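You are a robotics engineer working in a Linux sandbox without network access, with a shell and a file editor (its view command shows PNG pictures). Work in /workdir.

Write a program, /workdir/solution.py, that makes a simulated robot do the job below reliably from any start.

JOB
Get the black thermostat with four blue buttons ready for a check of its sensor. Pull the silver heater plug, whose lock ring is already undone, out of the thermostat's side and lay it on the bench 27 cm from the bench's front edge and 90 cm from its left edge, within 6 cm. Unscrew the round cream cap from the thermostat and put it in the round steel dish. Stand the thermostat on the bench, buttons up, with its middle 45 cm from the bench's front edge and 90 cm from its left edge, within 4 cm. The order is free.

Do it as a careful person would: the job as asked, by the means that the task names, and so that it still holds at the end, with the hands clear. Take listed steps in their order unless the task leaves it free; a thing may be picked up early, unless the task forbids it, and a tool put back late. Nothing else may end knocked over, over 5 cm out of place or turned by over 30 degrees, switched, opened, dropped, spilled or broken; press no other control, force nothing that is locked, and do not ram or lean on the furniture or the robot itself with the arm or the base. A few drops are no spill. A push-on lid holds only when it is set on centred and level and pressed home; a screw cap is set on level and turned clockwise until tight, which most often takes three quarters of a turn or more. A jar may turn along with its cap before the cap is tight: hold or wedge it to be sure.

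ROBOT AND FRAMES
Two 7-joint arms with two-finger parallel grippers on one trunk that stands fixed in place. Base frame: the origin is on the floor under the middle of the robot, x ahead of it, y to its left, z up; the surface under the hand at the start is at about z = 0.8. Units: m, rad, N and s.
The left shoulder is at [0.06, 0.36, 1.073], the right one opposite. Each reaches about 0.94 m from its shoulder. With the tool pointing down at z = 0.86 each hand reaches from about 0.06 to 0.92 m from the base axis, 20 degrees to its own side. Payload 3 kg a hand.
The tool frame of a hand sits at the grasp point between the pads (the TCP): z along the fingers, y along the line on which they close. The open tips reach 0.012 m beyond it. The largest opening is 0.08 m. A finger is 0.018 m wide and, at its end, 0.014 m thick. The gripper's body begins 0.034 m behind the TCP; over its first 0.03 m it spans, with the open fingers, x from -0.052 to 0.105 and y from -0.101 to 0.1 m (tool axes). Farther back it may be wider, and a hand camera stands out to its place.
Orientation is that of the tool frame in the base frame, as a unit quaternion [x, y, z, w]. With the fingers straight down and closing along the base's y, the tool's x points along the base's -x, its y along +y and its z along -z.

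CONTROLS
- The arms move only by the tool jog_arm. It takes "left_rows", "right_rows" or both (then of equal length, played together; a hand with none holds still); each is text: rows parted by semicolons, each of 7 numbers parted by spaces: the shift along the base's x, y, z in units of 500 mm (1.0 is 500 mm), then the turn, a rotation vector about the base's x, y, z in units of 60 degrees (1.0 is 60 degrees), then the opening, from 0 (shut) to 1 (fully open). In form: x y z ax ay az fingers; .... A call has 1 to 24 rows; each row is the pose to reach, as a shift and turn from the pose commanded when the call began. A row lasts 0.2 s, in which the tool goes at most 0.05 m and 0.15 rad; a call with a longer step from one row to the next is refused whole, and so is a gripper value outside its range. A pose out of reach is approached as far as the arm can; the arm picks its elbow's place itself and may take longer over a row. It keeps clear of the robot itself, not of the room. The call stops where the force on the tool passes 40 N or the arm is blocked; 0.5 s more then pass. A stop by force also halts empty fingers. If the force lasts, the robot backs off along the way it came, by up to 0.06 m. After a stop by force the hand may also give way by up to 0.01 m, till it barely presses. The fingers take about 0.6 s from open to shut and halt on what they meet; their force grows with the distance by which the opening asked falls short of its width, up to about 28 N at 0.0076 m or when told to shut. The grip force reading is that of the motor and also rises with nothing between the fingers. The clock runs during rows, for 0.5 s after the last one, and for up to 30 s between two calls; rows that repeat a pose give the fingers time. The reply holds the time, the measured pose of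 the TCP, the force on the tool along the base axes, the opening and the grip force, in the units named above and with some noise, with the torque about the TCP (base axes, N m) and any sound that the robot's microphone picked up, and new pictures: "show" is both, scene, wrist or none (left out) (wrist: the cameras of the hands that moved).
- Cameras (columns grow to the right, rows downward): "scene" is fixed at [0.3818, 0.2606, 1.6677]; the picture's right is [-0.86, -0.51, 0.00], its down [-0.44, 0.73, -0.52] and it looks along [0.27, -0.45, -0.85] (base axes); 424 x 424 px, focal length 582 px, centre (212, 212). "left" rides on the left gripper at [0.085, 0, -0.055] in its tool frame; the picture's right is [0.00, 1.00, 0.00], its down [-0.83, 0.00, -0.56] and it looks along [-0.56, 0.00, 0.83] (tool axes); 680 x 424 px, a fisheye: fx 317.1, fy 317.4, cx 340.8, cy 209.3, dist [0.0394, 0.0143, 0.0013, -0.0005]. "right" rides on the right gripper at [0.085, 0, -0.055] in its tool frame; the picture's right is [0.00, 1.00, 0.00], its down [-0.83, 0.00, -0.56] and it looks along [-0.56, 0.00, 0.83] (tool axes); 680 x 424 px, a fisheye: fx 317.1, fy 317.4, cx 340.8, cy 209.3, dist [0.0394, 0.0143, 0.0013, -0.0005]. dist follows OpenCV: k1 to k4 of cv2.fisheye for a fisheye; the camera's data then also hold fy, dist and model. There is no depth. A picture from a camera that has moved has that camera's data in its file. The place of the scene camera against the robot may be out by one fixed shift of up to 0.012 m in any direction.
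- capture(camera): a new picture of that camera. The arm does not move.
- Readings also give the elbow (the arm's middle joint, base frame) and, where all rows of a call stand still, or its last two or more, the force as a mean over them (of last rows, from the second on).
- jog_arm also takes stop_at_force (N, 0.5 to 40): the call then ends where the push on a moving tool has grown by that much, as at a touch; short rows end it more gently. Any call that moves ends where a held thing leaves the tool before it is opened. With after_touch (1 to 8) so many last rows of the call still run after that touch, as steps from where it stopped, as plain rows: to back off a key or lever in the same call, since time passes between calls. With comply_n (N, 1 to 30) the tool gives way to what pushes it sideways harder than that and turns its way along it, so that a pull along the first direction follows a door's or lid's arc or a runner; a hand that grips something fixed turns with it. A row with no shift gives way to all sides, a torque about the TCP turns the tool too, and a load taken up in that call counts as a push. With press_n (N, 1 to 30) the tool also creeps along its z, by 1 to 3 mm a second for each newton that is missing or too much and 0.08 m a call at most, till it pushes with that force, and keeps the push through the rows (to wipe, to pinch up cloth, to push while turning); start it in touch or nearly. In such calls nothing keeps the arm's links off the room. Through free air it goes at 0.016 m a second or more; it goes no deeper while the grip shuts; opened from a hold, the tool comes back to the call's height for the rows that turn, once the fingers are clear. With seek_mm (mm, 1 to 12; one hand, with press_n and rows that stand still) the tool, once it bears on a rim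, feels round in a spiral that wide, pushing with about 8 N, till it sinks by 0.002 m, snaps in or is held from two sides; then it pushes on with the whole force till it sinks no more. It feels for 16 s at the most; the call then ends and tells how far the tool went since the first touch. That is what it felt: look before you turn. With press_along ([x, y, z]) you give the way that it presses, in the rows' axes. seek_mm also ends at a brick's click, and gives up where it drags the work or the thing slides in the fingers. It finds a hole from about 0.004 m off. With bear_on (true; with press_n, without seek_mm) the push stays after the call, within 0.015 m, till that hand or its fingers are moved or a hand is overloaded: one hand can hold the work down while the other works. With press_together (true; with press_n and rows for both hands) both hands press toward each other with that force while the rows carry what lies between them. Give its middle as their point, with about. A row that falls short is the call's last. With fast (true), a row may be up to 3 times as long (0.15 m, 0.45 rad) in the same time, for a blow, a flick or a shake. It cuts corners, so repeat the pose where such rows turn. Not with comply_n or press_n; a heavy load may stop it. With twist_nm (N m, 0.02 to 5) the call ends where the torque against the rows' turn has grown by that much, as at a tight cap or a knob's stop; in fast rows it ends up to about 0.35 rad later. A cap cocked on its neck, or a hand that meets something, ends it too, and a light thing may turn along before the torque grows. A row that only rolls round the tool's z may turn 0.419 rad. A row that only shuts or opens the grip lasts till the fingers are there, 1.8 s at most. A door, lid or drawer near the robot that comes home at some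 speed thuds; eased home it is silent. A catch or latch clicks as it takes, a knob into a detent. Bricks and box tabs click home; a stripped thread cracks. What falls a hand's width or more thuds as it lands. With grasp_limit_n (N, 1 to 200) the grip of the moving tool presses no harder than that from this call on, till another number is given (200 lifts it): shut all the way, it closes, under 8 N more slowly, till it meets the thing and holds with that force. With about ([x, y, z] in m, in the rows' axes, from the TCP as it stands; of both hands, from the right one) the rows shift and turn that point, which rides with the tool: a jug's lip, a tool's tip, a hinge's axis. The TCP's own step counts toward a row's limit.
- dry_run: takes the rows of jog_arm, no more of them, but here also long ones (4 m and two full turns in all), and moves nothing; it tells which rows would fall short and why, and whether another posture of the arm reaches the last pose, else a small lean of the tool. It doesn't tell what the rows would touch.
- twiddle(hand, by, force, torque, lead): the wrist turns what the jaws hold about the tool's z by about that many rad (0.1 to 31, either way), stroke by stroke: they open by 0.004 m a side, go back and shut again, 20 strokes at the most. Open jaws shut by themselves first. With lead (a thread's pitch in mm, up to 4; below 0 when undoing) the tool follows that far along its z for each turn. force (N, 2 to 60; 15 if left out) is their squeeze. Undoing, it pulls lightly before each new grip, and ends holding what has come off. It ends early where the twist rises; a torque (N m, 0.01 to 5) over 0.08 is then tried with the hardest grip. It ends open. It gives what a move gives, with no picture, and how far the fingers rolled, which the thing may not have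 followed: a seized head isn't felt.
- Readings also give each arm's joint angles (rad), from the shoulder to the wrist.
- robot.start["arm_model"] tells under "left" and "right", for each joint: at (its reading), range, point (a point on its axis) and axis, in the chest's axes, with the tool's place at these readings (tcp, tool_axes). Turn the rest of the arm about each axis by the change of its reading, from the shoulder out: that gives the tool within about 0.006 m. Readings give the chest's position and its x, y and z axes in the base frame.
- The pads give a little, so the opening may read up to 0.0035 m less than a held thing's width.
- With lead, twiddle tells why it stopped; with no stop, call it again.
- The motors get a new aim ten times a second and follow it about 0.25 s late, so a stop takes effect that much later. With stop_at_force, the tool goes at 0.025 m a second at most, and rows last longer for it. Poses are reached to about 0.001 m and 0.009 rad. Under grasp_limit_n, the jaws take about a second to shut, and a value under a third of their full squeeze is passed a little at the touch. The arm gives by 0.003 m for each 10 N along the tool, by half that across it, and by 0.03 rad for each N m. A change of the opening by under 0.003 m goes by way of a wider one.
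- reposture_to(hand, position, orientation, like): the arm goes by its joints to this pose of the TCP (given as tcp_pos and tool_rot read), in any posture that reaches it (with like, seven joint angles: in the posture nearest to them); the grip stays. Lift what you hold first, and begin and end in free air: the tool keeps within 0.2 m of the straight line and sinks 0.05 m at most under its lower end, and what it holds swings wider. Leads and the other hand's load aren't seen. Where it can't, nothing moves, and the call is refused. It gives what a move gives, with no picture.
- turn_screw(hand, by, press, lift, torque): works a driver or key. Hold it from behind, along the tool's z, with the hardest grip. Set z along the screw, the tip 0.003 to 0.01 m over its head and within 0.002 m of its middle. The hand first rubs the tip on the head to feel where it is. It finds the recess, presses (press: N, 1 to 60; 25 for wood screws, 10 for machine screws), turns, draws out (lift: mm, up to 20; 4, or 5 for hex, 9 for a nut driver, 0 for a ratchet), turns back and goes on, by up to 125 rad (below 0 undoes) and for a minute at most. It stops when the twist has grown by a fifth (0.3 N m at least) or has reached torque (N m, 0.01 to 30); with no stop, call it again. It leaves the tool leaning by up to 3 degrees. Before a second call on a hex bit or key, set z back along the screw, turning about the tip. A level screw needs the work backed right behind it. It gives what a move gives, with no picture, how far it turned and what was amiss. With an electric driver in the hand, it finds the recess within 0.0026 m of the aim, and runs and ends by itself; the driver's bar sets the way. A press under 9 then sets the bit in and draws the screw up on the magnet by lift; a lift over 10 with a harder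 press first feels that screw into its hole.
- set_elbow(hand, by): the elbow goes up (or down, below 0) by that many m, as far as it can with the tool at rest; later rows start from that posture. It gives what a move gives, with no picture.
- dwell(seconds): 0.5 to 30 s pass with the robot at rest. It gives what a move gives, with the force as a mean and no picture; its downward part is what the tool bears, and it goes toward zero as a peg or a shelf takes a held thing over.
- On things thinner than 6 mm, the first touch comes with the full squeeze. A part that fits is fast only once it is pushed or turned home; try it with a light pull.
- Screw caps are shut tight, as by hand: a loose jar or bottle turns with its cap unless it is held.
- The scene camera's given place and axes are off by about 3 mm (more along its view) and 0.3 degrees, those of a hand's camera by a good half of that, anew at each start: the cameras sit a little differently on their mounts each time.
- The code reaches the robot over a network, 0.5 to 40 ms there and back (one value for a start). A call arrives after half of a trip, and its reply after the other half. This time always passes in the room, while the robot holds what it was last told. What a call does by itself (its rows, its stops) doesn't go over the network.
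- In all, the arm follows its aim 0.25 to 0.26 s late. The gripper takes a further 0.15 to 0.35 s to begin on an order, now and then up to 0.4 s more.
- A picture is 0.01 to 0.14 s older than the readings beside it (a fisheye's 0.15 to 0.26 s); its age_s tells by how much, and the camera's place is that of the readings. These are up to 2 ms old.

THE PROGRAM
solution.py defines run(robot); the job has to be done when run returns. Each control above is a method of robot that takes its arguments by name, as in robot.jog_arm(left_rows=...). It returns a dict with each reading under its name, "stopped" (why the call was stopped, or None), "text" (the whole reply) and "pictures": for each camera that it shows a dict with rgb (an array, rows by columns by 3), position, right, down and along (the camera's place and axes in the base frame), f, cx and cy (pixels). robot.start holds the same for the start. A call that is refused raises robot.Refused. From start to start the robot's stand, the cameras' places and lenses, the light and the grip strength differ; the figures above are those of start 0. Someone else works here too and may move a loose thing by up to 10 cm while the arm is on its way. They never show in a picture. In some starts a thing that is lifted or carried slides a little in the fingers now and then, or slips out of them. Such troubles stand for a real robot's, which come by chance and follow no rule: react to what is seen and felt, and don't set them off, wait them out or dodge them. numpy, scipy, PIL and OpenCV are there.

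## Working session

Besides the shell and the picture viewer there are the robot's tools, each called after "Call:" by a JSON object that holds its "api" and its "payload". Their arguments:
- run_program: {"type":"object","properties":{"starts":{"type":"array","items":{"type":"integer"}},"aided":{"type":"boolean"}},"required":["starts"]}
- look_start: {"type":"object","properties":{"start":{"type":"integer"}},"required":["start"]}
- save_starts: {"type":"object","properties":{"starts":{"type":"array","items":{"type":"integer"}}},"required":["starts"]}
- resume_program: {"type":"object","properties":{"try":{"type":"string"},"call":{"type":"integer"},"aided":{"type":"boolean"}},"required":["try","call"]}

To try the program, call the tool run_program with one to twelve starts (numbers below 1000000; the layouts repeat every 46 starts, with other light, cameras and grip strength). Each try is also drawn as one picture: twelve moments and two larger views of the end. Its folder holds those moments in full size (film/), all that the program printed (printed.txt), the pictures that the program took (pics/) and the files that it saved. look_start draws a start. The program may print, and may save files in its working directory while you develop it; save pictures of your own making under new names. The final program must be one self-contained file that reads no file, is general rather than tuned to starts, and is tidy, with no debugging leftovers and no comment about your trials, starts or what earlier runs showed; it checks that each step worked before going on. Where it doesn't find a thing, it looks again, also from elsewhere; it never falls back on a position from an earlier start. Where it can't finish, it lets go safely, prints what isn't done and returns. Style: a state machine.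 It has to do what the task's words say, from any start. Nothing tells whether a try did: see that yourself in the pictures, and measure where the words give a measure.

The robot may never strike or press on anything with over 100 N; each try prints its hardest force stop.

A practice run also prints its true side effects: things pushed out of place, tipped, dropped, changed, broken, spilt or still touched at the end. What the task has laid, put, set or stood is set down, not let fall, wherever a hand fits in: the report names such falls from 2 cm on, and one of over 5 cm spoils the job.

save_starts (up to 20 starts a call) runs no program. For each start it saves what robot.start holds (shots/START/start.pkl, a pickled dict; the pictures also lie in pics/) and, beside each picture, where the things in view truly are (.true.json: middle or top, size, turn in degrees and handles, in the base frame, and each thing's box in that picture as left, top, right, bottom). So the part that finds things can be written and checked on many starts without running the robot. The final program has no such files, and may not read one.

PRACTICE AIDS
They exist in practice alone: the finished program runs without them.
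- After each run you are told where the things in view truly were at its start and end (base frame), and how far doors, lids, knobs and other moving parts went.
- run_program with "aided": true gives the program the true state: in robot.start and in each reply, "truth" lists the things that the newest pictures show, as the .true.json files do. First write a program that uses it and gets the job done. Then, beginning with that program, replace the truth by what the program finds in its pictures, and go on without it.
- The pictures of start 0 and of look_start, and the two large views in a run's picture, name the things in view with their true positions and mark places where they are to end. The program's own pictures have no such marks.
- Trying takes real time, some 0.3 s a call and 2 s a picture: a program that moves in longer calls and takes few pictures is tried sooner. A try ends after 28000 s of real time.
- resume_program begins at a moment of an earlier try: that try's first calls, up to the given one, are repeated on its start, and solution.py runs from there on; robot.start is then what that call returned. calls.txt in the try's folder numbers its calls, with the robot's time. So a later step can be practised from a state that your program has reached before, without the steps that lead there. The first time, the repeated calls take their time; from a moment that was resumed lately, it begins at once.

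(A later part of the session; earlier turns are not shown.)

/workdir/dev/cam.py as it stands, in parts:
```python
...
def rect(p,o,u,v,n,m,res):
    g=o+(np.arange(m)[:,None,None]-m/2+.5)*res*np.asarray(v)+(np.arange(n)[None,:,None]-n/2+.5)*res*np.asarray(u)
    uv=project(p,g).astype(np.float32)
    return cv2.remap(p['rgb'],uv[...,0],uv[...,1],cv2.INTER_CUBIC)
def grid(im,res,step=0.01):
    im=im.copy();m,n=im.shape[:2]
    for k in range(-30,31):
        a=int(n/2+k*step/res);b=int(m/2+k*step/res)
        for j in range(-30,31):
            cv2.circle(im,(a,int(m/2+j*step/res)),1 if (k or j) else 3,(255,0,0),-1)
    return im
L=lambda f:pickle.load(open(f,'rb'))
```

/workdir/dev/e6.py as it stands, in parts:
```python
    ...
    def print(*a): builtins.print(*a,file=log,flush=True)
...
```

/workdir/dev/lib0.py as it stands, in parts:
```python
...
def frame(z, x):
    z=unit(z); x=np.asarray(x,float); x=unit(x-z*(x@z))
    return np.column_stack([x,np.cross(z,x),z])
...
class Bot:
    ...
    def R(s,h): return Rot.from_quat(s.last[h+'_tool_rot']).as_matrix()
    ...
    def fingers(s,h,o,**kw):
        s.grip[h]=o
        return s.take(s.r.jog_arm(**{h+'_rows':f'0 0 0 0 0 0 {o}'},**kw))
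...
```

Call:
{"api": "resume_program", "payload": {"try": "runs/012_start3", "call": 89, "aided": true}}

```text
start 3: the program ran to its end; ended at 157 s after 14 calls; force stops 0; side effects: thermostat tipped; thermostat is still touched; sensor cap is still touched; picture: runs/024_start3/film.png
truly, at the start (base frame, m): heater plug middle [0.764, -0.013, 0.832], turned 104.0 degrees; sensor housing middle [0.812, 0.051, 0.829], slid to 0.0 (shut 0.0, open 0.0); thermostat middle [0.77, 0.05, 0.828], turned -90.0 degrees; fan lock ring middle [0.715, -0.225, 0.808], turned to 360.0 degrees (shut 0.0, open 360.0); nut middle [0.522, 0.242, 0.818], turned -90.0 degrees; nut middle [0.548, 0.268, 0.818], turned -70.0 degrees; fan plug middle [0.716, -0.236, 0.807], turned 11.0 degrees; steel parts dish middle [0.54, 0.25, 0.821], turned -90.0 degrees; nut middle [0.558, 0.236, 0.818], turned -40.0 degrees; heater lock ring middle [0.764, -0.002, 0.832], turned to 360.0 degrees (shut 0.0, open 360.0); supply lead middle [0.829, -0.009, 0.807]; fan lead middle [0.832, -0.432, 0.802]; unit button middle [0.965, -0.12, 0.858], slid to -0.0 (shut 0.0, open 0.002); heater lead middle [0.745, 0.122, 0.805]; fan rotor middle [0.964, -0.349, 0.856], turned to -0.0 degrees (shut 0.0, open 360.0); sensor cap middle [0.825, 0.051, 0.829], turned -90.0 degrees
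truly, at the end (base frame, m): heater plug middle [0.575, 0.022, 0.842], turned -64.0 degrees; sensor housing middle [0.648, 0.011, 0.871], slid to 0.0 (shut 0.0, open 0.0); thermostat middle [0.635, 0.04, 0.845], turned -156.0 degrees; work bench top [0.8, 0.05, 0.8], turned -90.0 degrees; sensor cap middle [0.658, -0.014, 0.892], turned 86.0 degrees; output socket middle [0.588, 0.028, 0.843], slid to -0.0 (shut 0.0, open 0.0); heater lock ring middle [0.585, 0.027, 0.843], turned to 360.0 degrees (shut 0.0, open 360.0); supply lead middle [0.737, 0.032, 0.811]; heater lead middle [0.672, 0.155, 0.806]; steel parts dish middle [0.54, 0.25, 0.821], turned -90.0 degrees; fan lock ring middle [0.715, -0.225, 0.808], turned to 360.0 degrees (shut 0.0, open 360.0); fan plug middle [0.716, -0.236, 0.807], turned 11.0 degrees; unit button middle [0.965, -0.12, 0.858], slid to -0.0 (shut 0.0, open 0.002); room thermometer middle [0.971, -0.121, 0.829], turned -102.0 degrees; power adapter middle [1.013, 0.21, 0.843], turned -90.0 degrees; warming plate middle [0.815, 0.41, 0.808], turned -90.0 degrees
truly, parts that move: sensor housing slides from 0 (shut) to 0 (open) mm: 0 at the start, 0 to 0 on the way, 0 at the end; fan lock ring turns from 0 (shut) to 360 (open) degrees: 360 at the start, 360 to 360 on the way, 360 at the end; heater lock ring turns from 0 (shut) to 360 (open) degrees: 360 at the start, 360 to 360 on the way, 360 at the end; unit button slides from 0 (shut) to 2 (open) mm: -0 at the start, -0 to -0 on the way, -0 at the end; fan rotor turns from 0 (shut) to 360 (open) degrees: -0 at the start, -0 to -0 on the way, -0 at the end; socket switch turns from -12 (shut) to 12 (open) degrees: 12 at the start, 12 to 12 on the way, 12 at the end; output socket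 slides from 0 (shut) to 0 (open) mm: -0 at the start, -0 to -0 on the way, -0 at the end
turn F [-0.5 -1.5  0.6] M [-0.    0.01  0.  ] 0.0455 p [59.3  2.7 -1.3] r 64.0 L -0.1 cap [58.  1.  0.] 47.0 52
turn F [ 0.1 -0.1  0. ] M [-0.02 -0.01  0.  ] 0.046 p [59.2  2.1 -0.4] r 35.0 L -0.0 cap [57.  1.  1.] 84.0 52
rock F [-4.1  0.7  1.7] M [-0.    0.03 -0.02] 0.046 p [66.2  1.4 -1.4] r 35.0 L 1.1 cap [61.  1.  0.] 86.0 51
rock F [ 0.1  0.3 -0.8] M [0.02 0.03 0.01] 0.046 p [72.2  3.  -1.8] r 35.0 L 0.2 cap [68.  2.  0.] 86.0 51
rock F [-0.1  0.3 -0.3] M [ 0.01  0.03 -0.03] 0.046 p [75.1  2.3 -1.9] r 35.0 L 0.1 cap [70.  1. -0.] 86.0 51
rock F [0.1 0.2 0.9] M [-0.01  0.03  0.01] 0.046 p [79.8  2.  -1.3] r 35.0 L 0.1 cap [75.  1.  1.] 86.0 51
off F [0.1 0.2 0.9] M [-0.01  0.03  0.01] 0.046 p [79.8  2.  -1.3] r 35.0 L 0.1 cap [75.  1.  1.] 86.0 51
```

```bash
cd /workdir && cat > pk.py <<'EOF'
import sys,cv2,pickle,numpy as np
def load(f):
    return pickle.load(open(f,'rb'))['rgb'][:,:,::-1].copy() if f.endswith('pkl') else cv2.imread(f)
def mont(ims,out,cols,scale=1.0):
    ims=[cv2.resize(i,None,fx=scale,fy=scale,interpolation=cv2.INTER_CUBIC if scale>1 else cv2.INTER_AREA) for i in ims]
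    ims=[i if i.ndim==3 else cv2.cvtColor(i,cv2.COLOR_GRAY2BGR) for i in ims]
    h=max(i.shape[0] for i in ims);w=max(i.shape[1] for i in ims)
    M=np.zeros(((len(ims)+cols-1)//cols*h,cols*w,3),np.uint8)
    for k,i in enumerate(ims): M[k//cols*h:k//cols*h+i.shape[0],k%cols*w:k%cols*w+i.shape[1]]=i
    cv2.imwrite(out,M)
if __name__=='__main__':
    mont([load(f) for f in sys.argv[4:]],sys.argv[1],int(sys.argv[2]),float(sys.argv[3]))
EOF
R=runs/012_start3; python pk.py v/a.png 2 1 $R/s1.pkl $R/s2.pkl $R/s4.pkl $R/s3.pkl $R/t3.pkl $R/t4.pkl $R/g0.pkl $R/gh.pkl
```

```text
(no output)
```

View /workdir/v/a.png

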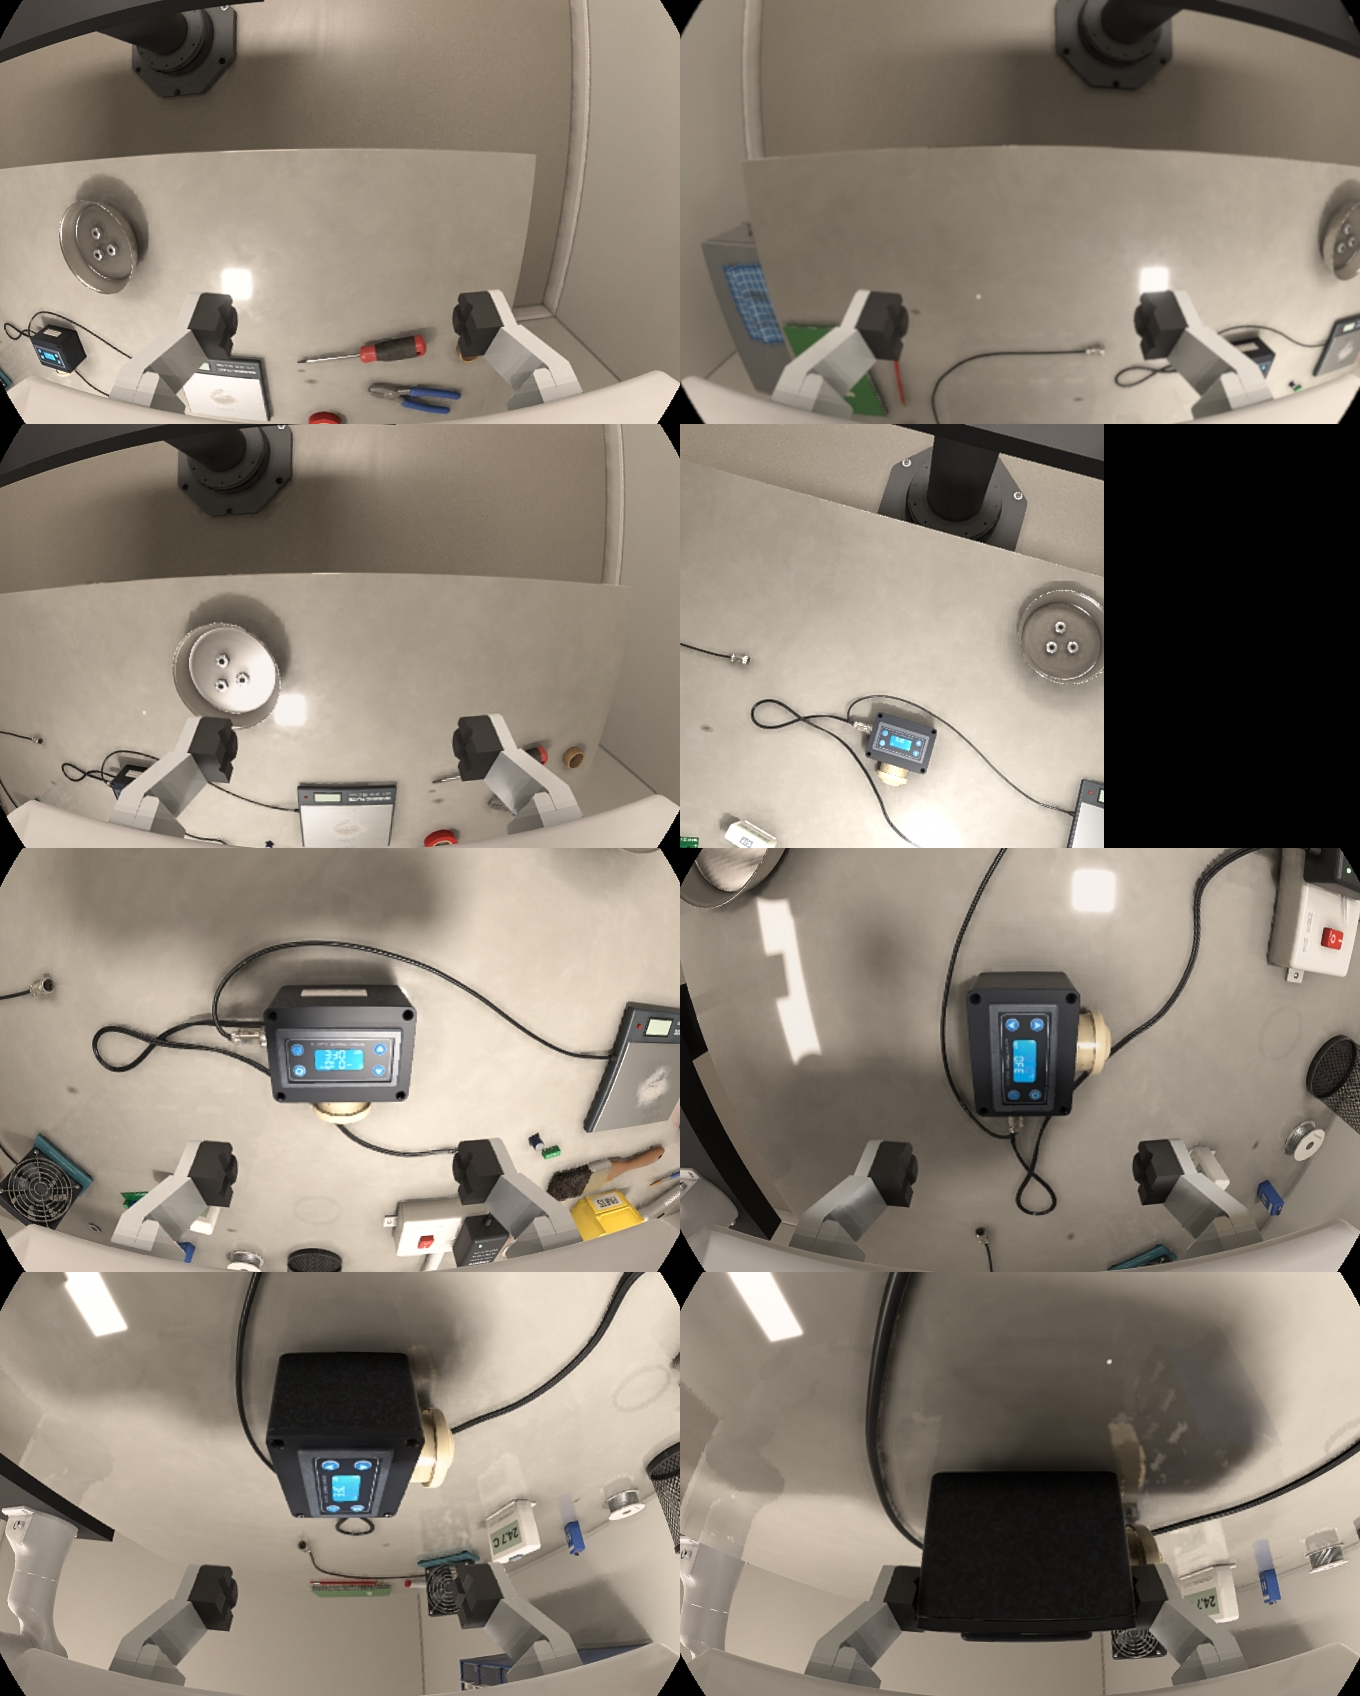

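```bash
cd /workdir && cat > dev/r1.py <<'EOF'
import sys; sys.path[:0]=['dev','.']
from cam import *; from pk import mont
ims=[]
for n in ('t1','t2','t3','t4','g0','s3'):
    p=L(f'runs/012_start3/{n}.pkl')
    im=rect(p,np.array([0.77,0.05,0.857]),[0,1,0],[1,0,0],440,360,0.00033)
    ims.append(grid(im,0.00033)[:,:,::-1].copy())
mont(ims,'v/a.png',3)
EOF
python dev/r1.py; R=runs/012_start3; python pk.py v/b.png 2 1 $R/q0.pkl $R/q1.pkl $R/q2.pkl $R/e2.pkl $R/e1.pkl $R/c0.pkl
```

```text
(no output)
```

View /workdir/v/a.png

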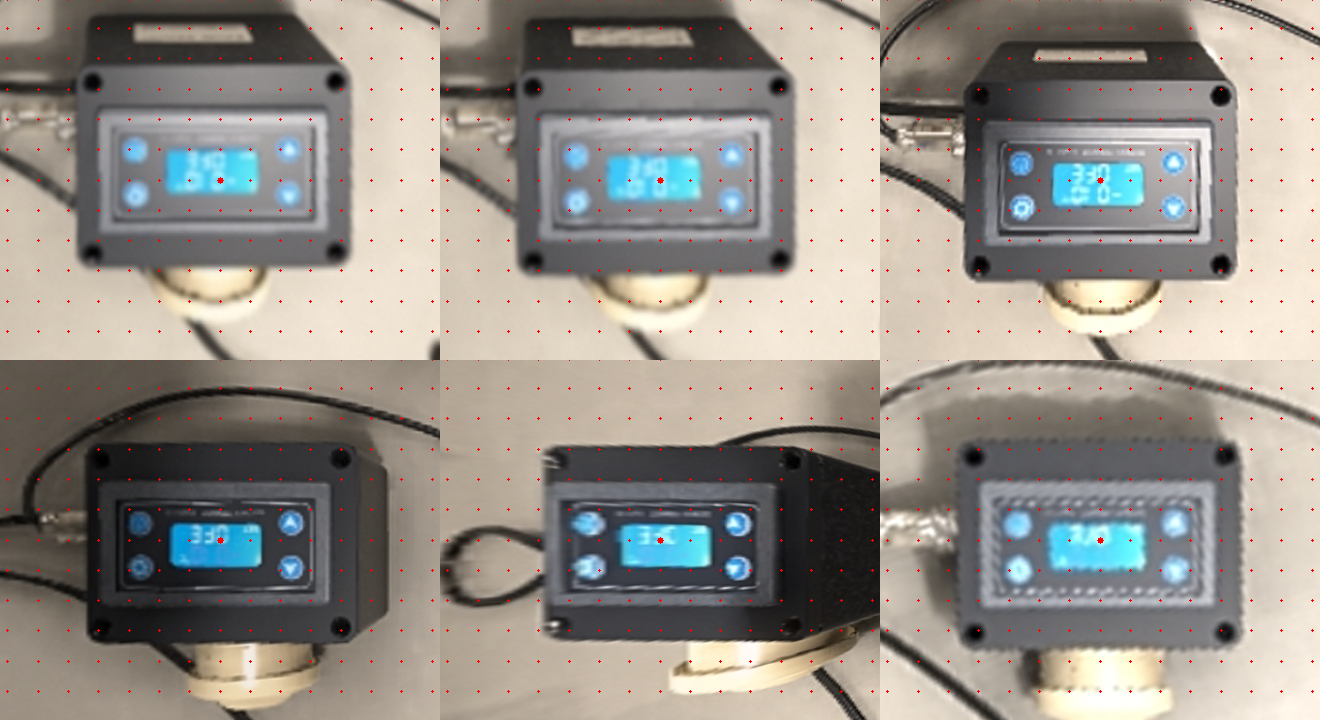

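View /workdir/v/b.png

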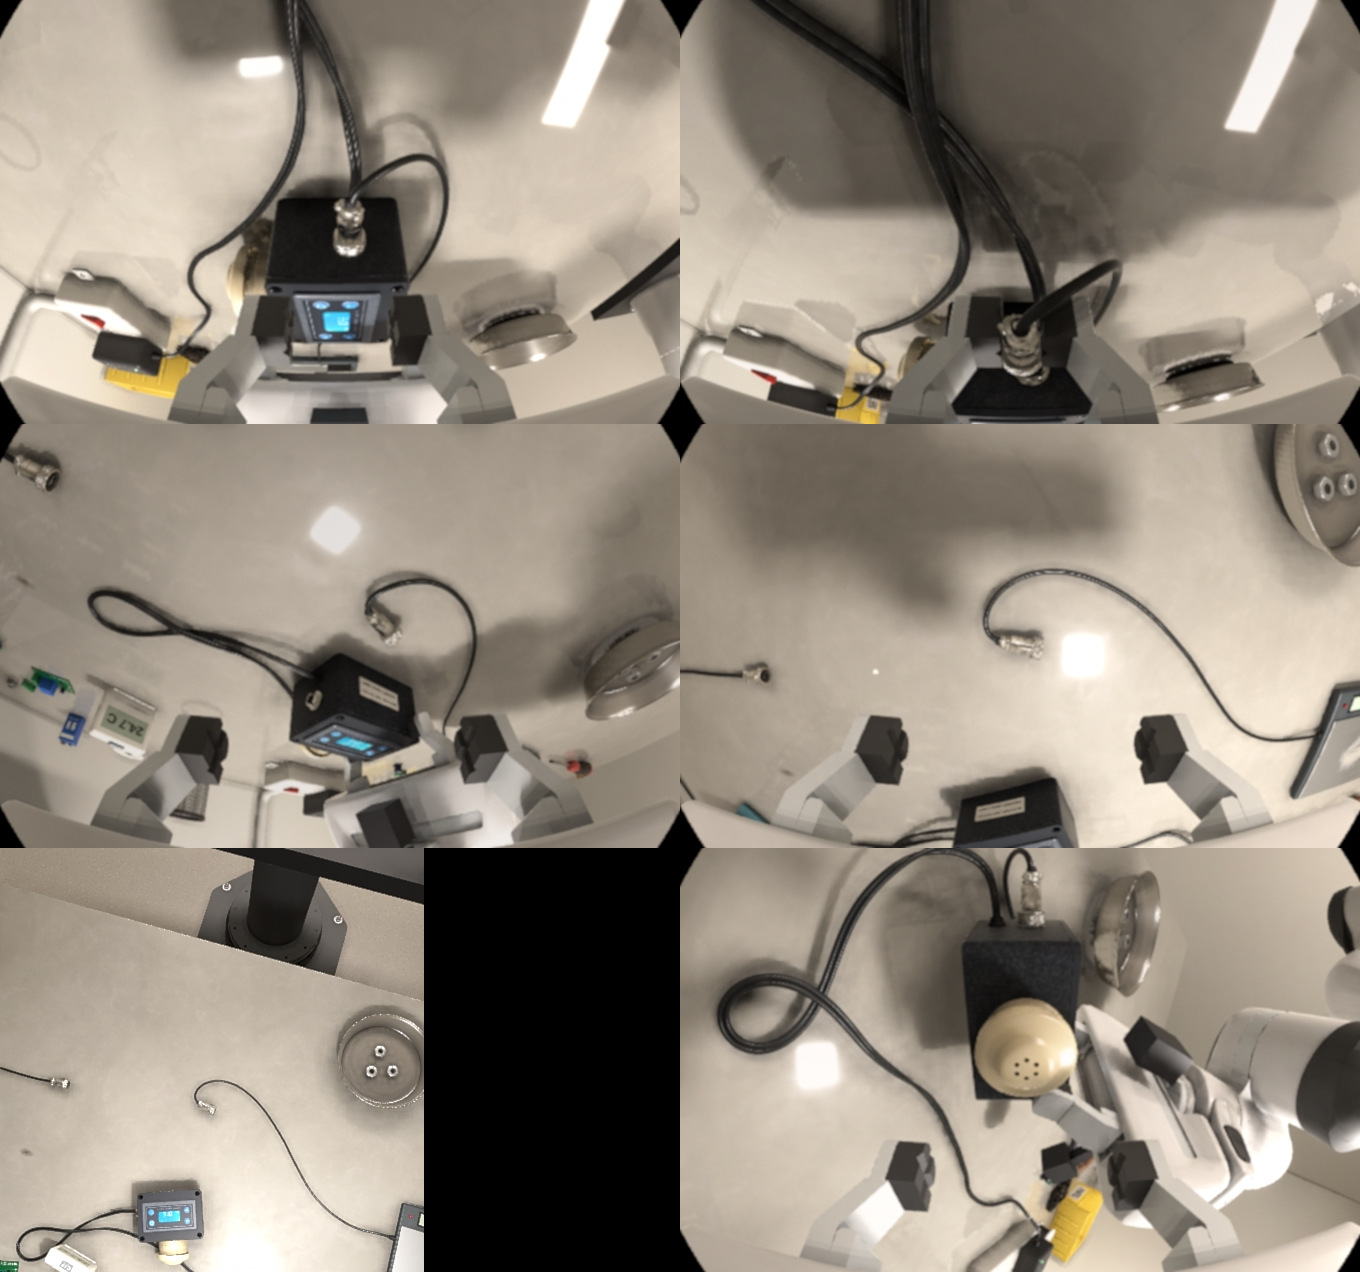

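```bash
mkdir -p /workdir/src && cd /workdir && cat > src/a_head.py <<'EOF'
"""Ready the thermostat for a check of its sensor.

The left hand holds the case. The right hand unscrews the cap and puts it in the dish, then
pulls the heater plug and lays it down. Last, the left hand stands the case at its place.

The case's own frame has its origin in the middle of its underside, x along the cap's axis,
y away from the plug's end and z up.
"""
from typing import NamedTuple

import cv2
import numpy as np
from scipy.optimize import minimize
from scipy.spatial.transform import Rotation

# The job: distances from the bench's front and left edges.
PLUG_PLACE = (0.27, 0.90)
CASE_PLACE = (0.45, 0.90)

# Sizes of the things.
BENCH_Z = 0.8
CASE_HALF = np.array([0.0345, 0.047])
PANEL_Z = 0.056
NECK_RADIUS = 0.0185
CAP_RADIUS = 0.0235
CAP_MIDDLE = np.array([0.055, 0.001, 0.029])
PLUG_GRIP = np.array([-0.006, -0.067, 0.034])
DISH_RADIUS = 0.074
DISH_RIM_Z = 0.042
DISH_FLOOR_Z = 0.014

X, Y, Z = np.eye(3)


# ---------------------------------------------------------------- geometry

class Pose(NamedTuple):
    p: np.ndarray
    R: np.ndarray

    def __matmul__(self, other):
        return Pose(self.point(other.p), self.R @ other.R)

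    def point(self, local):
        return self.p + np.asarray(local) @ self.R.T

    def inverse(self):
        return Pose(-self.R.T @ self.p, self.R.T)

    def shifted(self, by):
        return Pose(self.p + by, self.R)

    def backed(self, by):
        """The same tool pose, drawn back along the fingers."""
        return self.shifted(-by * self.R[:, 2])

    @property
    def yaw(self):
        return np.degrees(np.arctan2(self.R[1, 0], self.R[0, 0]))


def unit(v):
    return np.asarray(v, float) / np.linalg.norm(v)


def turn(axis, degrees):
    return Rotation.from_rotvec(unit(axis) * np.radians(degrees)).as_matrix()


def axes(z, x):
    """The rotation with this z axis and an x axis as near to x as may be."""
    z = unit(z)
    x = unit(x - z * np.dot(x, z))
    return np.column_stack([x, np.cross(z, x), z])


def on_bench(xy, yaw=0.0, height=0.0):
    return Pose(np.array([xy[0], xy[1], BENCH_Z + height]), turn(Z, yaw))


def gap(a, b):
    """Distance along the bench."""
    return float(np.linalg.norm(np.asarray(a)[:2] - np.asarray(b)[:2]))


def wrapped(degrees, period=360.0):
    return (degrees + period / 2) % period - period / 2


DOWN = axes(-Z, -X)


# ---------------------------------------------------------------- pictures

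class Picture:
    """A camera's picture, white-balanced on the grey room, with its projection."""

    def __init__(self, data):
        self.data = data
        self.position = np.asarray(data["position"], float)
        self.R = np.column_stack([data["right"], data["down"], data["along"]])
        rgb = np.asarray(data["rgb"], np.float32)
        level = rgb.mean(axis=2)
        grey = rgb[(level > 0.6 * np.median(level)) & (rgb.max(axis=2) < 245)] + 1
        cast = np.median(grey / grey.mean(axis=1, keepdims=True), axis=0) if len(grey) else 1
        red, green, blue = np.moveaxis(rgb / cast, 2, 0).astype(np.float32)
        self.light = (red + green + blue) / 3
        self.blue = (blue - red) / (blue + red + 30)
        self.cream = (0.5 * (red + green) - blue) / (0.5 * (red + green) + blue + 30)

    def pixels(self, points):
        """Column and row of base-frame points; far outside the picture for those behind it."""
        x, y, z = np.moveaxis((np.asarray(points) - self.position) @ self.R, -1, 0)
        if self.data.get("model") == "fisheye":
            radius = np.maximum(np.hypot(x, y), 1e-9)
            angle = np.arctan2(radius, z)
            scale = angle * np.polyval([*self.data["dist"][::-1], 1], angle ** 2) / radius
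        else:
            scale = 1 / np.maximum(z, 1e-9)
        column = self.data["cx"] + self.data["f"] * x * scale
        row = self.data["cy"] + self.data.get("fy", self.data["f"]) * y * scale
        return np.where(z > 0, column, -1e3), np.where(z > 0, row, -1e3)

    def sample(self, layer, points):
        """The layer's values at these points; nan where the picture doesn't show them."""
        column, row = (np.atleast_2d(np.clip(a, -1e3, 1e4)).astype(np.float32)
                       for a in self.pixels(points))
        values = cv2.remap(layer, column, row, cv2.INTER_LINEAR, borderValue=float("nan"))
        return values.reshape(np.shape(points)[:-1])


def grid(half_x, half_y, pitch):
    """Points of a level patch round the origin; rows run along x, columns along y."""
    xs, ys = (pitch * np.arange(-n, n + 1) for n in (round(half_x / pitch), round(half_y / pitch)))
    x, y = np.meshgrid(xs, ys, indexing="ij")
    return np.stack([x, y, np.zeros_like(x)], axis=-1)


def blurred(image, sigma):
    return cv2.GaussianBlur(image.astype(np.float32), (0, 0), sigma)


def correlation(a, b):
    a, b = a - a.mean(), b - b.mean()
    return float((a * b).sum() / (np.sqrt((a * a).sum() * (b * b).sum()) + 1e-9))


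def best_near(score, start, steps):
    """Climb a score from start; steps are the first strides of its arguments."""
    start, steps = np.asarray(start, float), np.asarray(steps, float)
    simplex = np.vstack([np.zeros(len(start)), np.eye(len(start))])
    result = minimize(lambda v: -score(start + v * steps), simplex[0], method="Nelder-Mead",
                      options=dict(initial_simplex=simplex, xatol=0.02, fatol=1e-4))
    return start + result.x * steps, -result.fun
EOF
cat > src/b_case.py <<'EOF'


# ---------------------------------------------------------------- finding the thermostat

def panel_pattern(points):
    """1 on the blue display and the four blue buttons, 0 on the dark panel round them."""
    x, y = np.abs(points[..., 0]), np.abs(points[..., 1])
    display = (x < 0.0075) & (y < 0.0155)
    buttons = np.hypot(x - 0.0075, y - 0.0255) < 0.00375
    return (display | buttons).astype(np.float32)


def find_case(picture, around, reach):
    """Pose of the thermostat, standing buttons up within reach of a place, or None."""
    blue = np.clip(picture.blue / 0.3, 0, 1)
    pitch = 0.0015
    area = on_bench(around, 0, PANEL_Z).point(grid(reach + 0.04, reach + 0.04, pitch))
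    view = np.nan_to_num(picture.sample(blue, area))
    patch = grid(0.039, 0.039, pitch)
    rim = len(patch) // 2
    best = (0.0, None, None)
    for yaw in range(-90, 90, 10):
        pattern = blurred(panel_pattern(patch @ turn(Z, yaw)), 0.8)
        match = cv2.matchTemplate(view, pattern, cv2.TM_CCOEFF_NORMED)
        match[cv2.matchTemplate(view, pattern, cv2.TM_CCORR) < 0.2 * pattern.sum()] = 0
        i, j = np.unravel_index(match.argmax(), match.shape)
        if match[i, j] > best[0]:
            best = (match[i, j], area[i + rim, j + rim], yaw)
    if best[0] < 0.6:
        return None

    patch = grid(0.018, 0.036, 0.0005)
    pattern = blurred(panel_pattern(patch), 1.2)

    def fit(v):
        seen = picture.sample(blue, on_bench(v, v[2], PANEL_Z).point(patch))
        return correlation(np.nan_to_num(seen), pattern)

    (x, y, yaw), score = best_near(fit, [*best[1][:2], best[2]], [0.001, 0.001, 3])
    buttons = [[a * 0.0075, b * 0.0255, PANEL_Z] for a in (-1, 1) for b in (-1, 1)]
    lit = picture.sample(blurred(blue, 1), on_bench((x, y), yaw).point(buttons)) > 0.15
    if score < 0.7 or lit.sum() < 3:
        return None
    both_ways = [on_bench((x, y), wrapped(yaw + flip)) for flip in (0, 180)]
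    return max(both_ways, key=lambda case: creaminess(picture, case, 0.039, 0.047, NECK_RADIUS))


def creaminess(picture, case, start, end, radius):
    """How cream the upper side of a tube along the cap's axis looks."""
    along, angle = np.meshgrid(np.linspace(start, end, 8), np.radians(np.linspace(-50, 50, 11)))
    tube = np.stack([along, CAP_MIDDLE[1] + radius * np.sin(angle),
                     CAP_MIDDLE[2] + radius * np.cos(angle)], axis=-1)
    return float(np.nan_to_num(picture.sample(picture.cream, case.point(tube))).mean())
EOF
cat > dev/t_case.py <<'EOF'
import sys,pickle,json,glob,time
exec(''.join(open(f'src/{n}.py').read() for n in ('a_head','b_case')))
np.set_printoptions(precision=1,suppress=True)
def tp(truth):
    for t in truth:
        if t['name']=='thermostat': return np.array(t['centre']),t['yaw']+90,t['tilt']
for s in list(range(48))+[1000,54321]:
    st=pickle.load(open(f'shots/{s}/start.pkl','rb'))
    tr=tp(json.load(open(glob.glob(f'shots/{s}/pics/*scene*.true.json')[0]))['things'])
    P=Picture(st['pictures']['scene']); t=time.time(); c=find_case(P,(0.7,0.05),0.45); t=time.time()-t
    if c is None: print(s,'none',tr); continue
    f=on_bench(c.p,c.yaw+180)
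    print(s,1000*(c.p-tr[0])[:2],round(c.yaw-tr[1],1),round(creaminess(P,c,.039,.047,NECK_RADIUS),3),round(creaminess(P,f,.039,.047,NECK_RADIUS),3),round(t,2),end=' | ' if s%2==0 else '\n')
for f in sorted(glob.glob('runs/01[02]*/[tgkesrqd]*.pkl')):
    d=pickle.load(open(f,'rb')); tr=tp(d['truth'] or [])
    P=Picture(d); c=find_case(P,(0.7,0.05),0.45)
    if c is None: print(f[5:],'none',tr is not None); continue
    g=on_bench(c.p,c.yaw+180)
    print(f[5:],(1000*(c.p-tr[0])[:2],round(c.yaw-tr[1],1)) if tr else c.p,round(creaminess(P,c,.039,.047,NECK_RADIUS),3),round(creaminess(P,g,.039,.047,NECK_RADIUS),3))
EOF
python dev/t_case.py
```

```text
0 [ 0.2 -6.2] 0.3 0.052 -0.0 0.39 | 1 [1.4 1.8] 0.1 0.056 0.001 0.34
2 [-4.8  4.6] 0.0 0.051 0.008 0.33 | 3 [ 2.3 -1.6] 0.4 0.023 0.006 0.32
4 [3.6 3.1] 0.5 0.058 -0.009 0.34 | 5 [ 7.  -4.6] 0.2 0.047 0.012 0.34
6 [5.2 4.7] 0.8 0.062 0.01 0.33 | 7 [13.3  0.9] -0.2 0.048 0.001 0.32
8 none (array([0.8, 0.1, 0.8]), 0.0, 0)
9 [-7.2 -1.3] 0.3 0.051 0.01 0.31
10 [  3.8 -11.5] 0.3 0.062 0.004 0.31 | 11 [4.1 0.1] -0.1 0.044 0.013 0.29
12 none (array([0.7, 0.1, 0.8]), 0.0, 0)
13 none (array([0.8, 0.1, 0.8]), 0.0, 0)
14 [11.1  2.3] 0.0 0.042 0.009 0.31 | 15 [-3.6 -3.5] 0.2 0.066 0.013 0.28
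16 [4.5 2.1] 0.3 0.058 0.01 0.28 | 17 [ 2.4 -0.5] 0.2 0.056 0.004 0.35
18 [ 2.9 -1.4] 0.7 0.06 0.004 0.36 | 19 [ 1.2 -3. ] 0.5 0.066 0.004 0.35
20 none (array([0.7, 0.1, 0.8]), 0.0, 0)
21 [-6.1 -1.9] 0.3 0.07 0.001 0.35
22 [ 3.9 -0.7] -0.2 0.045 0.008 0.3 | 23 [-3.1 -7. ] 0.1 0.069 0.002 0.27
24 [ 6.3 -3.7] 0.1 0.043 0.011 0.37 | 25 [  4.6 -10.8] 0.1 0.057 0.008 0.31
26 none (array([0.7, 0. , 0.8]), 0.0, 0)
27 [ 0.  -7.6] 0.2 0.047 -0.002 0.33
28 [ 9.5 -5.4] -0.1 0.069 0.002 0.31 | 29 none (array([0.7, 0.1, 0.8]), 0.0, 0)
30 [ 4.1 -7.8] 0.2 0.067 -0.003 0.37 | 31 [ 3.4 -4.8] 0.6 0.05 0.006 0.35
32 [-3.8  3.9] 0.3 0.071 0.0 0.36 | 33 [  5.1 -13.3] -0.3 0.042 0.014 0.35
34 none (array([0.7, 0.1, 0.8]), 0.0, 0)
35 [4.6 3.2] 0.5 0.048 0.004 0.4
36 [2.1 0.6] 0.2 0.058 0.005 0.35 | 37 [ 2.4 10.2] 0.1 0.04 0.008 0.35
38 [0.8 3.9] 0.3 0.041 0.012 0.32 | 39 [ 9.9 -2.5] 0.0 0.064 0.002 0.29
40 [-5.  -3.2] 0.1 0.049 0.012 0.29 | 41 [ 7.2 -4.4] 0.6 0.052 0.014 0.36
42 [-1.6  1.9] 0.7 0.046 0.003 0.32 | 43 [4.8 6.3] 0.5 0.036 0.017 0.37
44 [ 3.5 -6.4] 0.1 0.06 0.008 0.37 | 45 [5.3 3.4] -0.0 0.061 0.007 0.36
46 [-1.3  8.5] 0.1 0.066 0.001 0.3 | 47 [-7.8  1.6] -0.0 0.059 0.009 0.25
1000 [-7.7 -3.2] 0.5 0.059 -0.001 0.34 | 54321 [1.6 2.7] 0.3 0.06 0.009 0.37
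012_start3/d0.pkl none True
012_start3/d1.pkl none True
012_start3/d2.pkl none True
012_start3/d3.pkl none True
012_start3/d4.pkl (array([ 2. , -1.6]), np.float64(0.1)) 0.014 0.005
012_start3/e0.pkl (array([ 2.2, -1.5]), np.float64(-179.8)) -0.006 -0.021
012_start3/e1.pkl (array([ 4. , -1.7]), np.float64(-179.5)) 0.008 0.005
012_start3/e2.pkl none True
012_start3/g0.pkl (array([ 2. , -1.9]), np.float64(-0.0)) 0.018 -0.004
012_start3/gh.pkl none True
012_start3/k0.pkl (array([ 1.5, -1.4]), np.float64(-0.6)) -0.0 -0.003
012_start3/kh.pkl none True
012_start3/q0.pkl (array([ 0.9, -2.6]), np.float64(0.3)) 0.013 0.008
012_start3/q1.pkl none True
012_start3/q2.pkl (array([-0.5, -2.2]), np.float64(-179.0)) -0.037 -0.066
012_start3/r0.pkl (array([ 1.8, -1.6]), np.float64(0.0)) 0.018 0.008
012_start3/r1.pkl none True
012_start3/s1.pkl none True
012_start3/s2.pkl none True
012_start3/s3.pkl (array([ 2.3, -2. ]), np.float64(0.3)) 0.019 0.005
012_start3/s4.pkl none True
012_start3/t1.pkl (array([-2. , -2.7]), np.float64(0.2)) 0.021 0.008
012_start3/t2.pkl (array([ 0.1, -2. ]), np.float64(0.3)) 0.019 0.006
012_start3/t3.pkl (array([ 2.2, -1. ]), np.float64(0.1)) 0.027 0.007
012_start3/t4.pkl (array([ 1.8, -2.1]), np.float64(0.0)) 0.056 0.009
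```

```bash
cd /workdir && python - <<'EOF'
s=open('src/a_head.py').read()
s=s.replace("PANEL_Z = 0.056\n","PANEL = np.array([0.002, -0.0015, 0.056])\n")
open('src/a_head.py','w').write(s)
s=open('src/b_case.py').read()
s=s.replace("PANEL_Z]","0]").replace("PANEL_Z","PANEL[2]").replace("on_bench((x, y), yaw).point(buttons)","panel.point(buttons)")
s=s.replace("    buttons = [[","    panel = on_bench((x, y), yaw, PANEL[2])\n    buttons = [[")
s=s.replace("""    both_ways = [on_bench((x, y), wrapped(yaw + flip)) for flip in (0, 180)]
    return max(both_ways, key=lambda case: creaminess(picture, case, 0.039, 0.047, NECK_RADIUS))
""","""    both_ways = [panel @ Pose(np.zeros(3), turn(Z, flip)) @ Pose(-PANEL, np.eye(3))
                 for flip in (0, 180)]
    if facing is not None:
        return min(both_ways, key=lambda case: abs(wrapped(case.yaw - facing)))
    return max(both_ways, key=lambda case: neck_colour(picture, case))
""")
s=s.replace("def find_case(picture, around, reach):\n    \"\"\"Pose of the thermostat, standing buttons up within reach of a place, or None.\"\"\"","def find_case(picture, around, reach, facing=None):\n    \"\"\"Pose of the thermostat, standing buttons up within reach of a place, or None.\n\n    The panel looks alike both ways round: facing, if given, or else the cream neck decides.\n    \"\"\"")
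i=s.index("def creaminess")
s=s[:i]+'''def neck_colour(picture, case):
    """How cream the picture is where the upper side of the neck would be."""
    along, angle = np.meshgrid(np.linspace(0.039, 0.054, 12), np.radians(np.linspace(-60, 60, 13)))
    tube = np.stack([along, CAP_MIDDLE[1] + NECK_RADIUS * np.sin(angle),
                     CAP_MIDDLE[2] + NECK_RADIUS * np.cos(angle)], axis=-1)
    return float(np.percentile(np.nan_to_num(picture.sample(picture.cream, case.point(tube))), 80))
'''
open('src/b_case.py','w').write(s)
EOF
cat > src/c_bench.py <<'EOF'


# ---------------------------------------------------------------- finding the bench and the dish

def edge_across(pictures, frame, offsets, span):
    """The straight edge in the bench's plane that at least two pictures agree on.

    It runs along the frame's y over span, at one of the offsets along its x. Lines on the floor
    or the walls shift from one picture to the next. Gives the offset and the edge's strength.
    """
    x, y = np.meshgrid(offsets, np.linspace(*span, 60), indexing="ij")
    points = frame.point(np.stack([x, y, np.zeros_like(x)], axis=-1))
    strengths = []
    for picture in pictures:
        level = np.log(picture.sample(picture.light, points) + 10)
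        step = np.nan_to_num(level[4:] - level[:-4])
        strengths.append(np.abs(np.median(step, axis=1)))
    agreed = np.sort(strengths, axis=0)[-2]
    agreed = np.convolve(agreed, [0.25, 0.5, 0.25], "same")
    return offsets[agreed.argmax() + 2], agreed.max()


def find_bench(pictures):
    """The bench's front left corner, with x along its left edge, or None."""
    offsets = np.arange(0.15, 0.65, 0.002)
    fronts = {yaw: edge_across(pictures, on_bench((0, 0), yaw), offsets, (0.1, 0.65))
              for yaw in np.arange(-12, 12.1, 0.5)}
    yaw = max(fronts, key=lambda key: fronts[key][1])
    front, front_strength = fronts[yaw]
    left, left_strength = edge_across(pictures, on_bench((0, 0), yaw + 90),
                                      np.arange(0.6, 1.2, 0.002), (-front - 0.25, -front - 0.02))
    if min(front_strength, left_strength) < 0.04:
        return None
    return on_bench(on_bench((0, 0), yaw).point([front, left, 0]), yaw)


def ring_scores(picture, area, radius):
    """For each point of a level area, how well the picture's edges follow a circle round it."""
    pitch = np.linalg.norm(area[0, 1] - area[0, 0])
    level = blurred(np.log(picture.sample(picture.light, area) + 10), 0.8)
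    rows, columns = np.gradient(level)
    slope = np.nan_to_num(rows + 1j * columns)
    edges = slope ** 2 / (np.abs(slope) ** 2 + 0.02 ** 2)
    patch = grid(radius + 3 * pitch, radius + 3 * pitch, pitch)
    spoke = patch[..., 0] + 1j * patch[..., 1]
    ring = np.exp(-0.5 * ((np.abs(spoke) - radius) / pitch) ** 2)
    kernel = ring * np.exp(2j * np.angle(spoke)) / ring.sum()
    return sum(cv2.filter2D(part(edges), -1, part(kernel), borderType=cv2.BORDER_CONSTANT)
               for part in (np.real, np.imag))


def find_dish(picture, around, reach):
    """The middle of the round steel dish, on the bench, or None."""
    area = on_bench(around, 0, DISH_RIM_Z).point(grid(reach + 0.08, reach + 0.08, 0.0015))
    scores = ring_scores(picture, area, DISH_RADIUS)
    best = np.unravel_index(scores.argmax(), scores.shape)
    SC[:] = [scores[best], np.max(np.where(np.linalg.norm(area - area[best], axis=-1) > 0.04, scores, 0))]
    return on_bench(area[best]).p if scores[best] > 0.0 else None
SC=[0,0]
EOF
cat > dev/t_bench.py <<'EOF'
import sys,pickle,json,glob,time
exec(''.join(open(f'src/{n}.py').read() for n in ('a_head','b_case','c_bench')))
np.set_printoptions(precision=3,suppress=True)
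def tp(truth,n):
    for t in truth or []:
        if t['name']==n: return np.array(t['centre'])
L=lambda f:pickle.load(open(f,'rb'))
ps=[Picture(L(f'runs/012_start3/{n}.pkl')) for n in ('s1','s4','r1')]
t=time.time(); b=find_bench(ps[:2]); print(b.p,b.yaw,time.time()-t)
for s in list(range(0,48,3)):
    st=L(f'shots/{s}/start.pkl')
    for cam in ('scene','left'):
        tr=tp(json.load(open(glob.glob(f'shots/{s}/pics/*{cam}*.true.json')[0]))['things'],'steel parts dish')
        c=find_dish(Picture(st['pictures'][cam]),(0.65,0.1),0.4)
        print(s,cam,np.round(1000*(c-tr)[:2]) if tr is not None else 'unseen',np.array(SC),end=' | ')
    print()
for n in 's1 s2 s3 s4 r0 r1 d0 d1 d2 d3 d4 e1 e2 t3 t4'.split():
    d=L(f'runs/012_start3/{n}.pkl'); c=find_dish(Picture(d),(0.65,0.1),0.4); print(n,np.round(1000*(c[:2]-[0.54,0.25])),np.array(SC))
EOF
python dev/t_bench.py; R=runs/012_start3; python pk.py v/b.png 2 1 $R/d0.pkl $R/d1.pkl $R/d2.pkl $R/d3.pkl
```

```text
Traceback (most recent call last):
  File "/workdir/dev/t_bench.py", line 9, in <module>
    t=time.time(); b=find_bench(ps[:2]); print(b.p,b.yaw,time.time()-t)
                                               ^^^
AttributeError: 'NoneType' object has no attribute 'p'
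```

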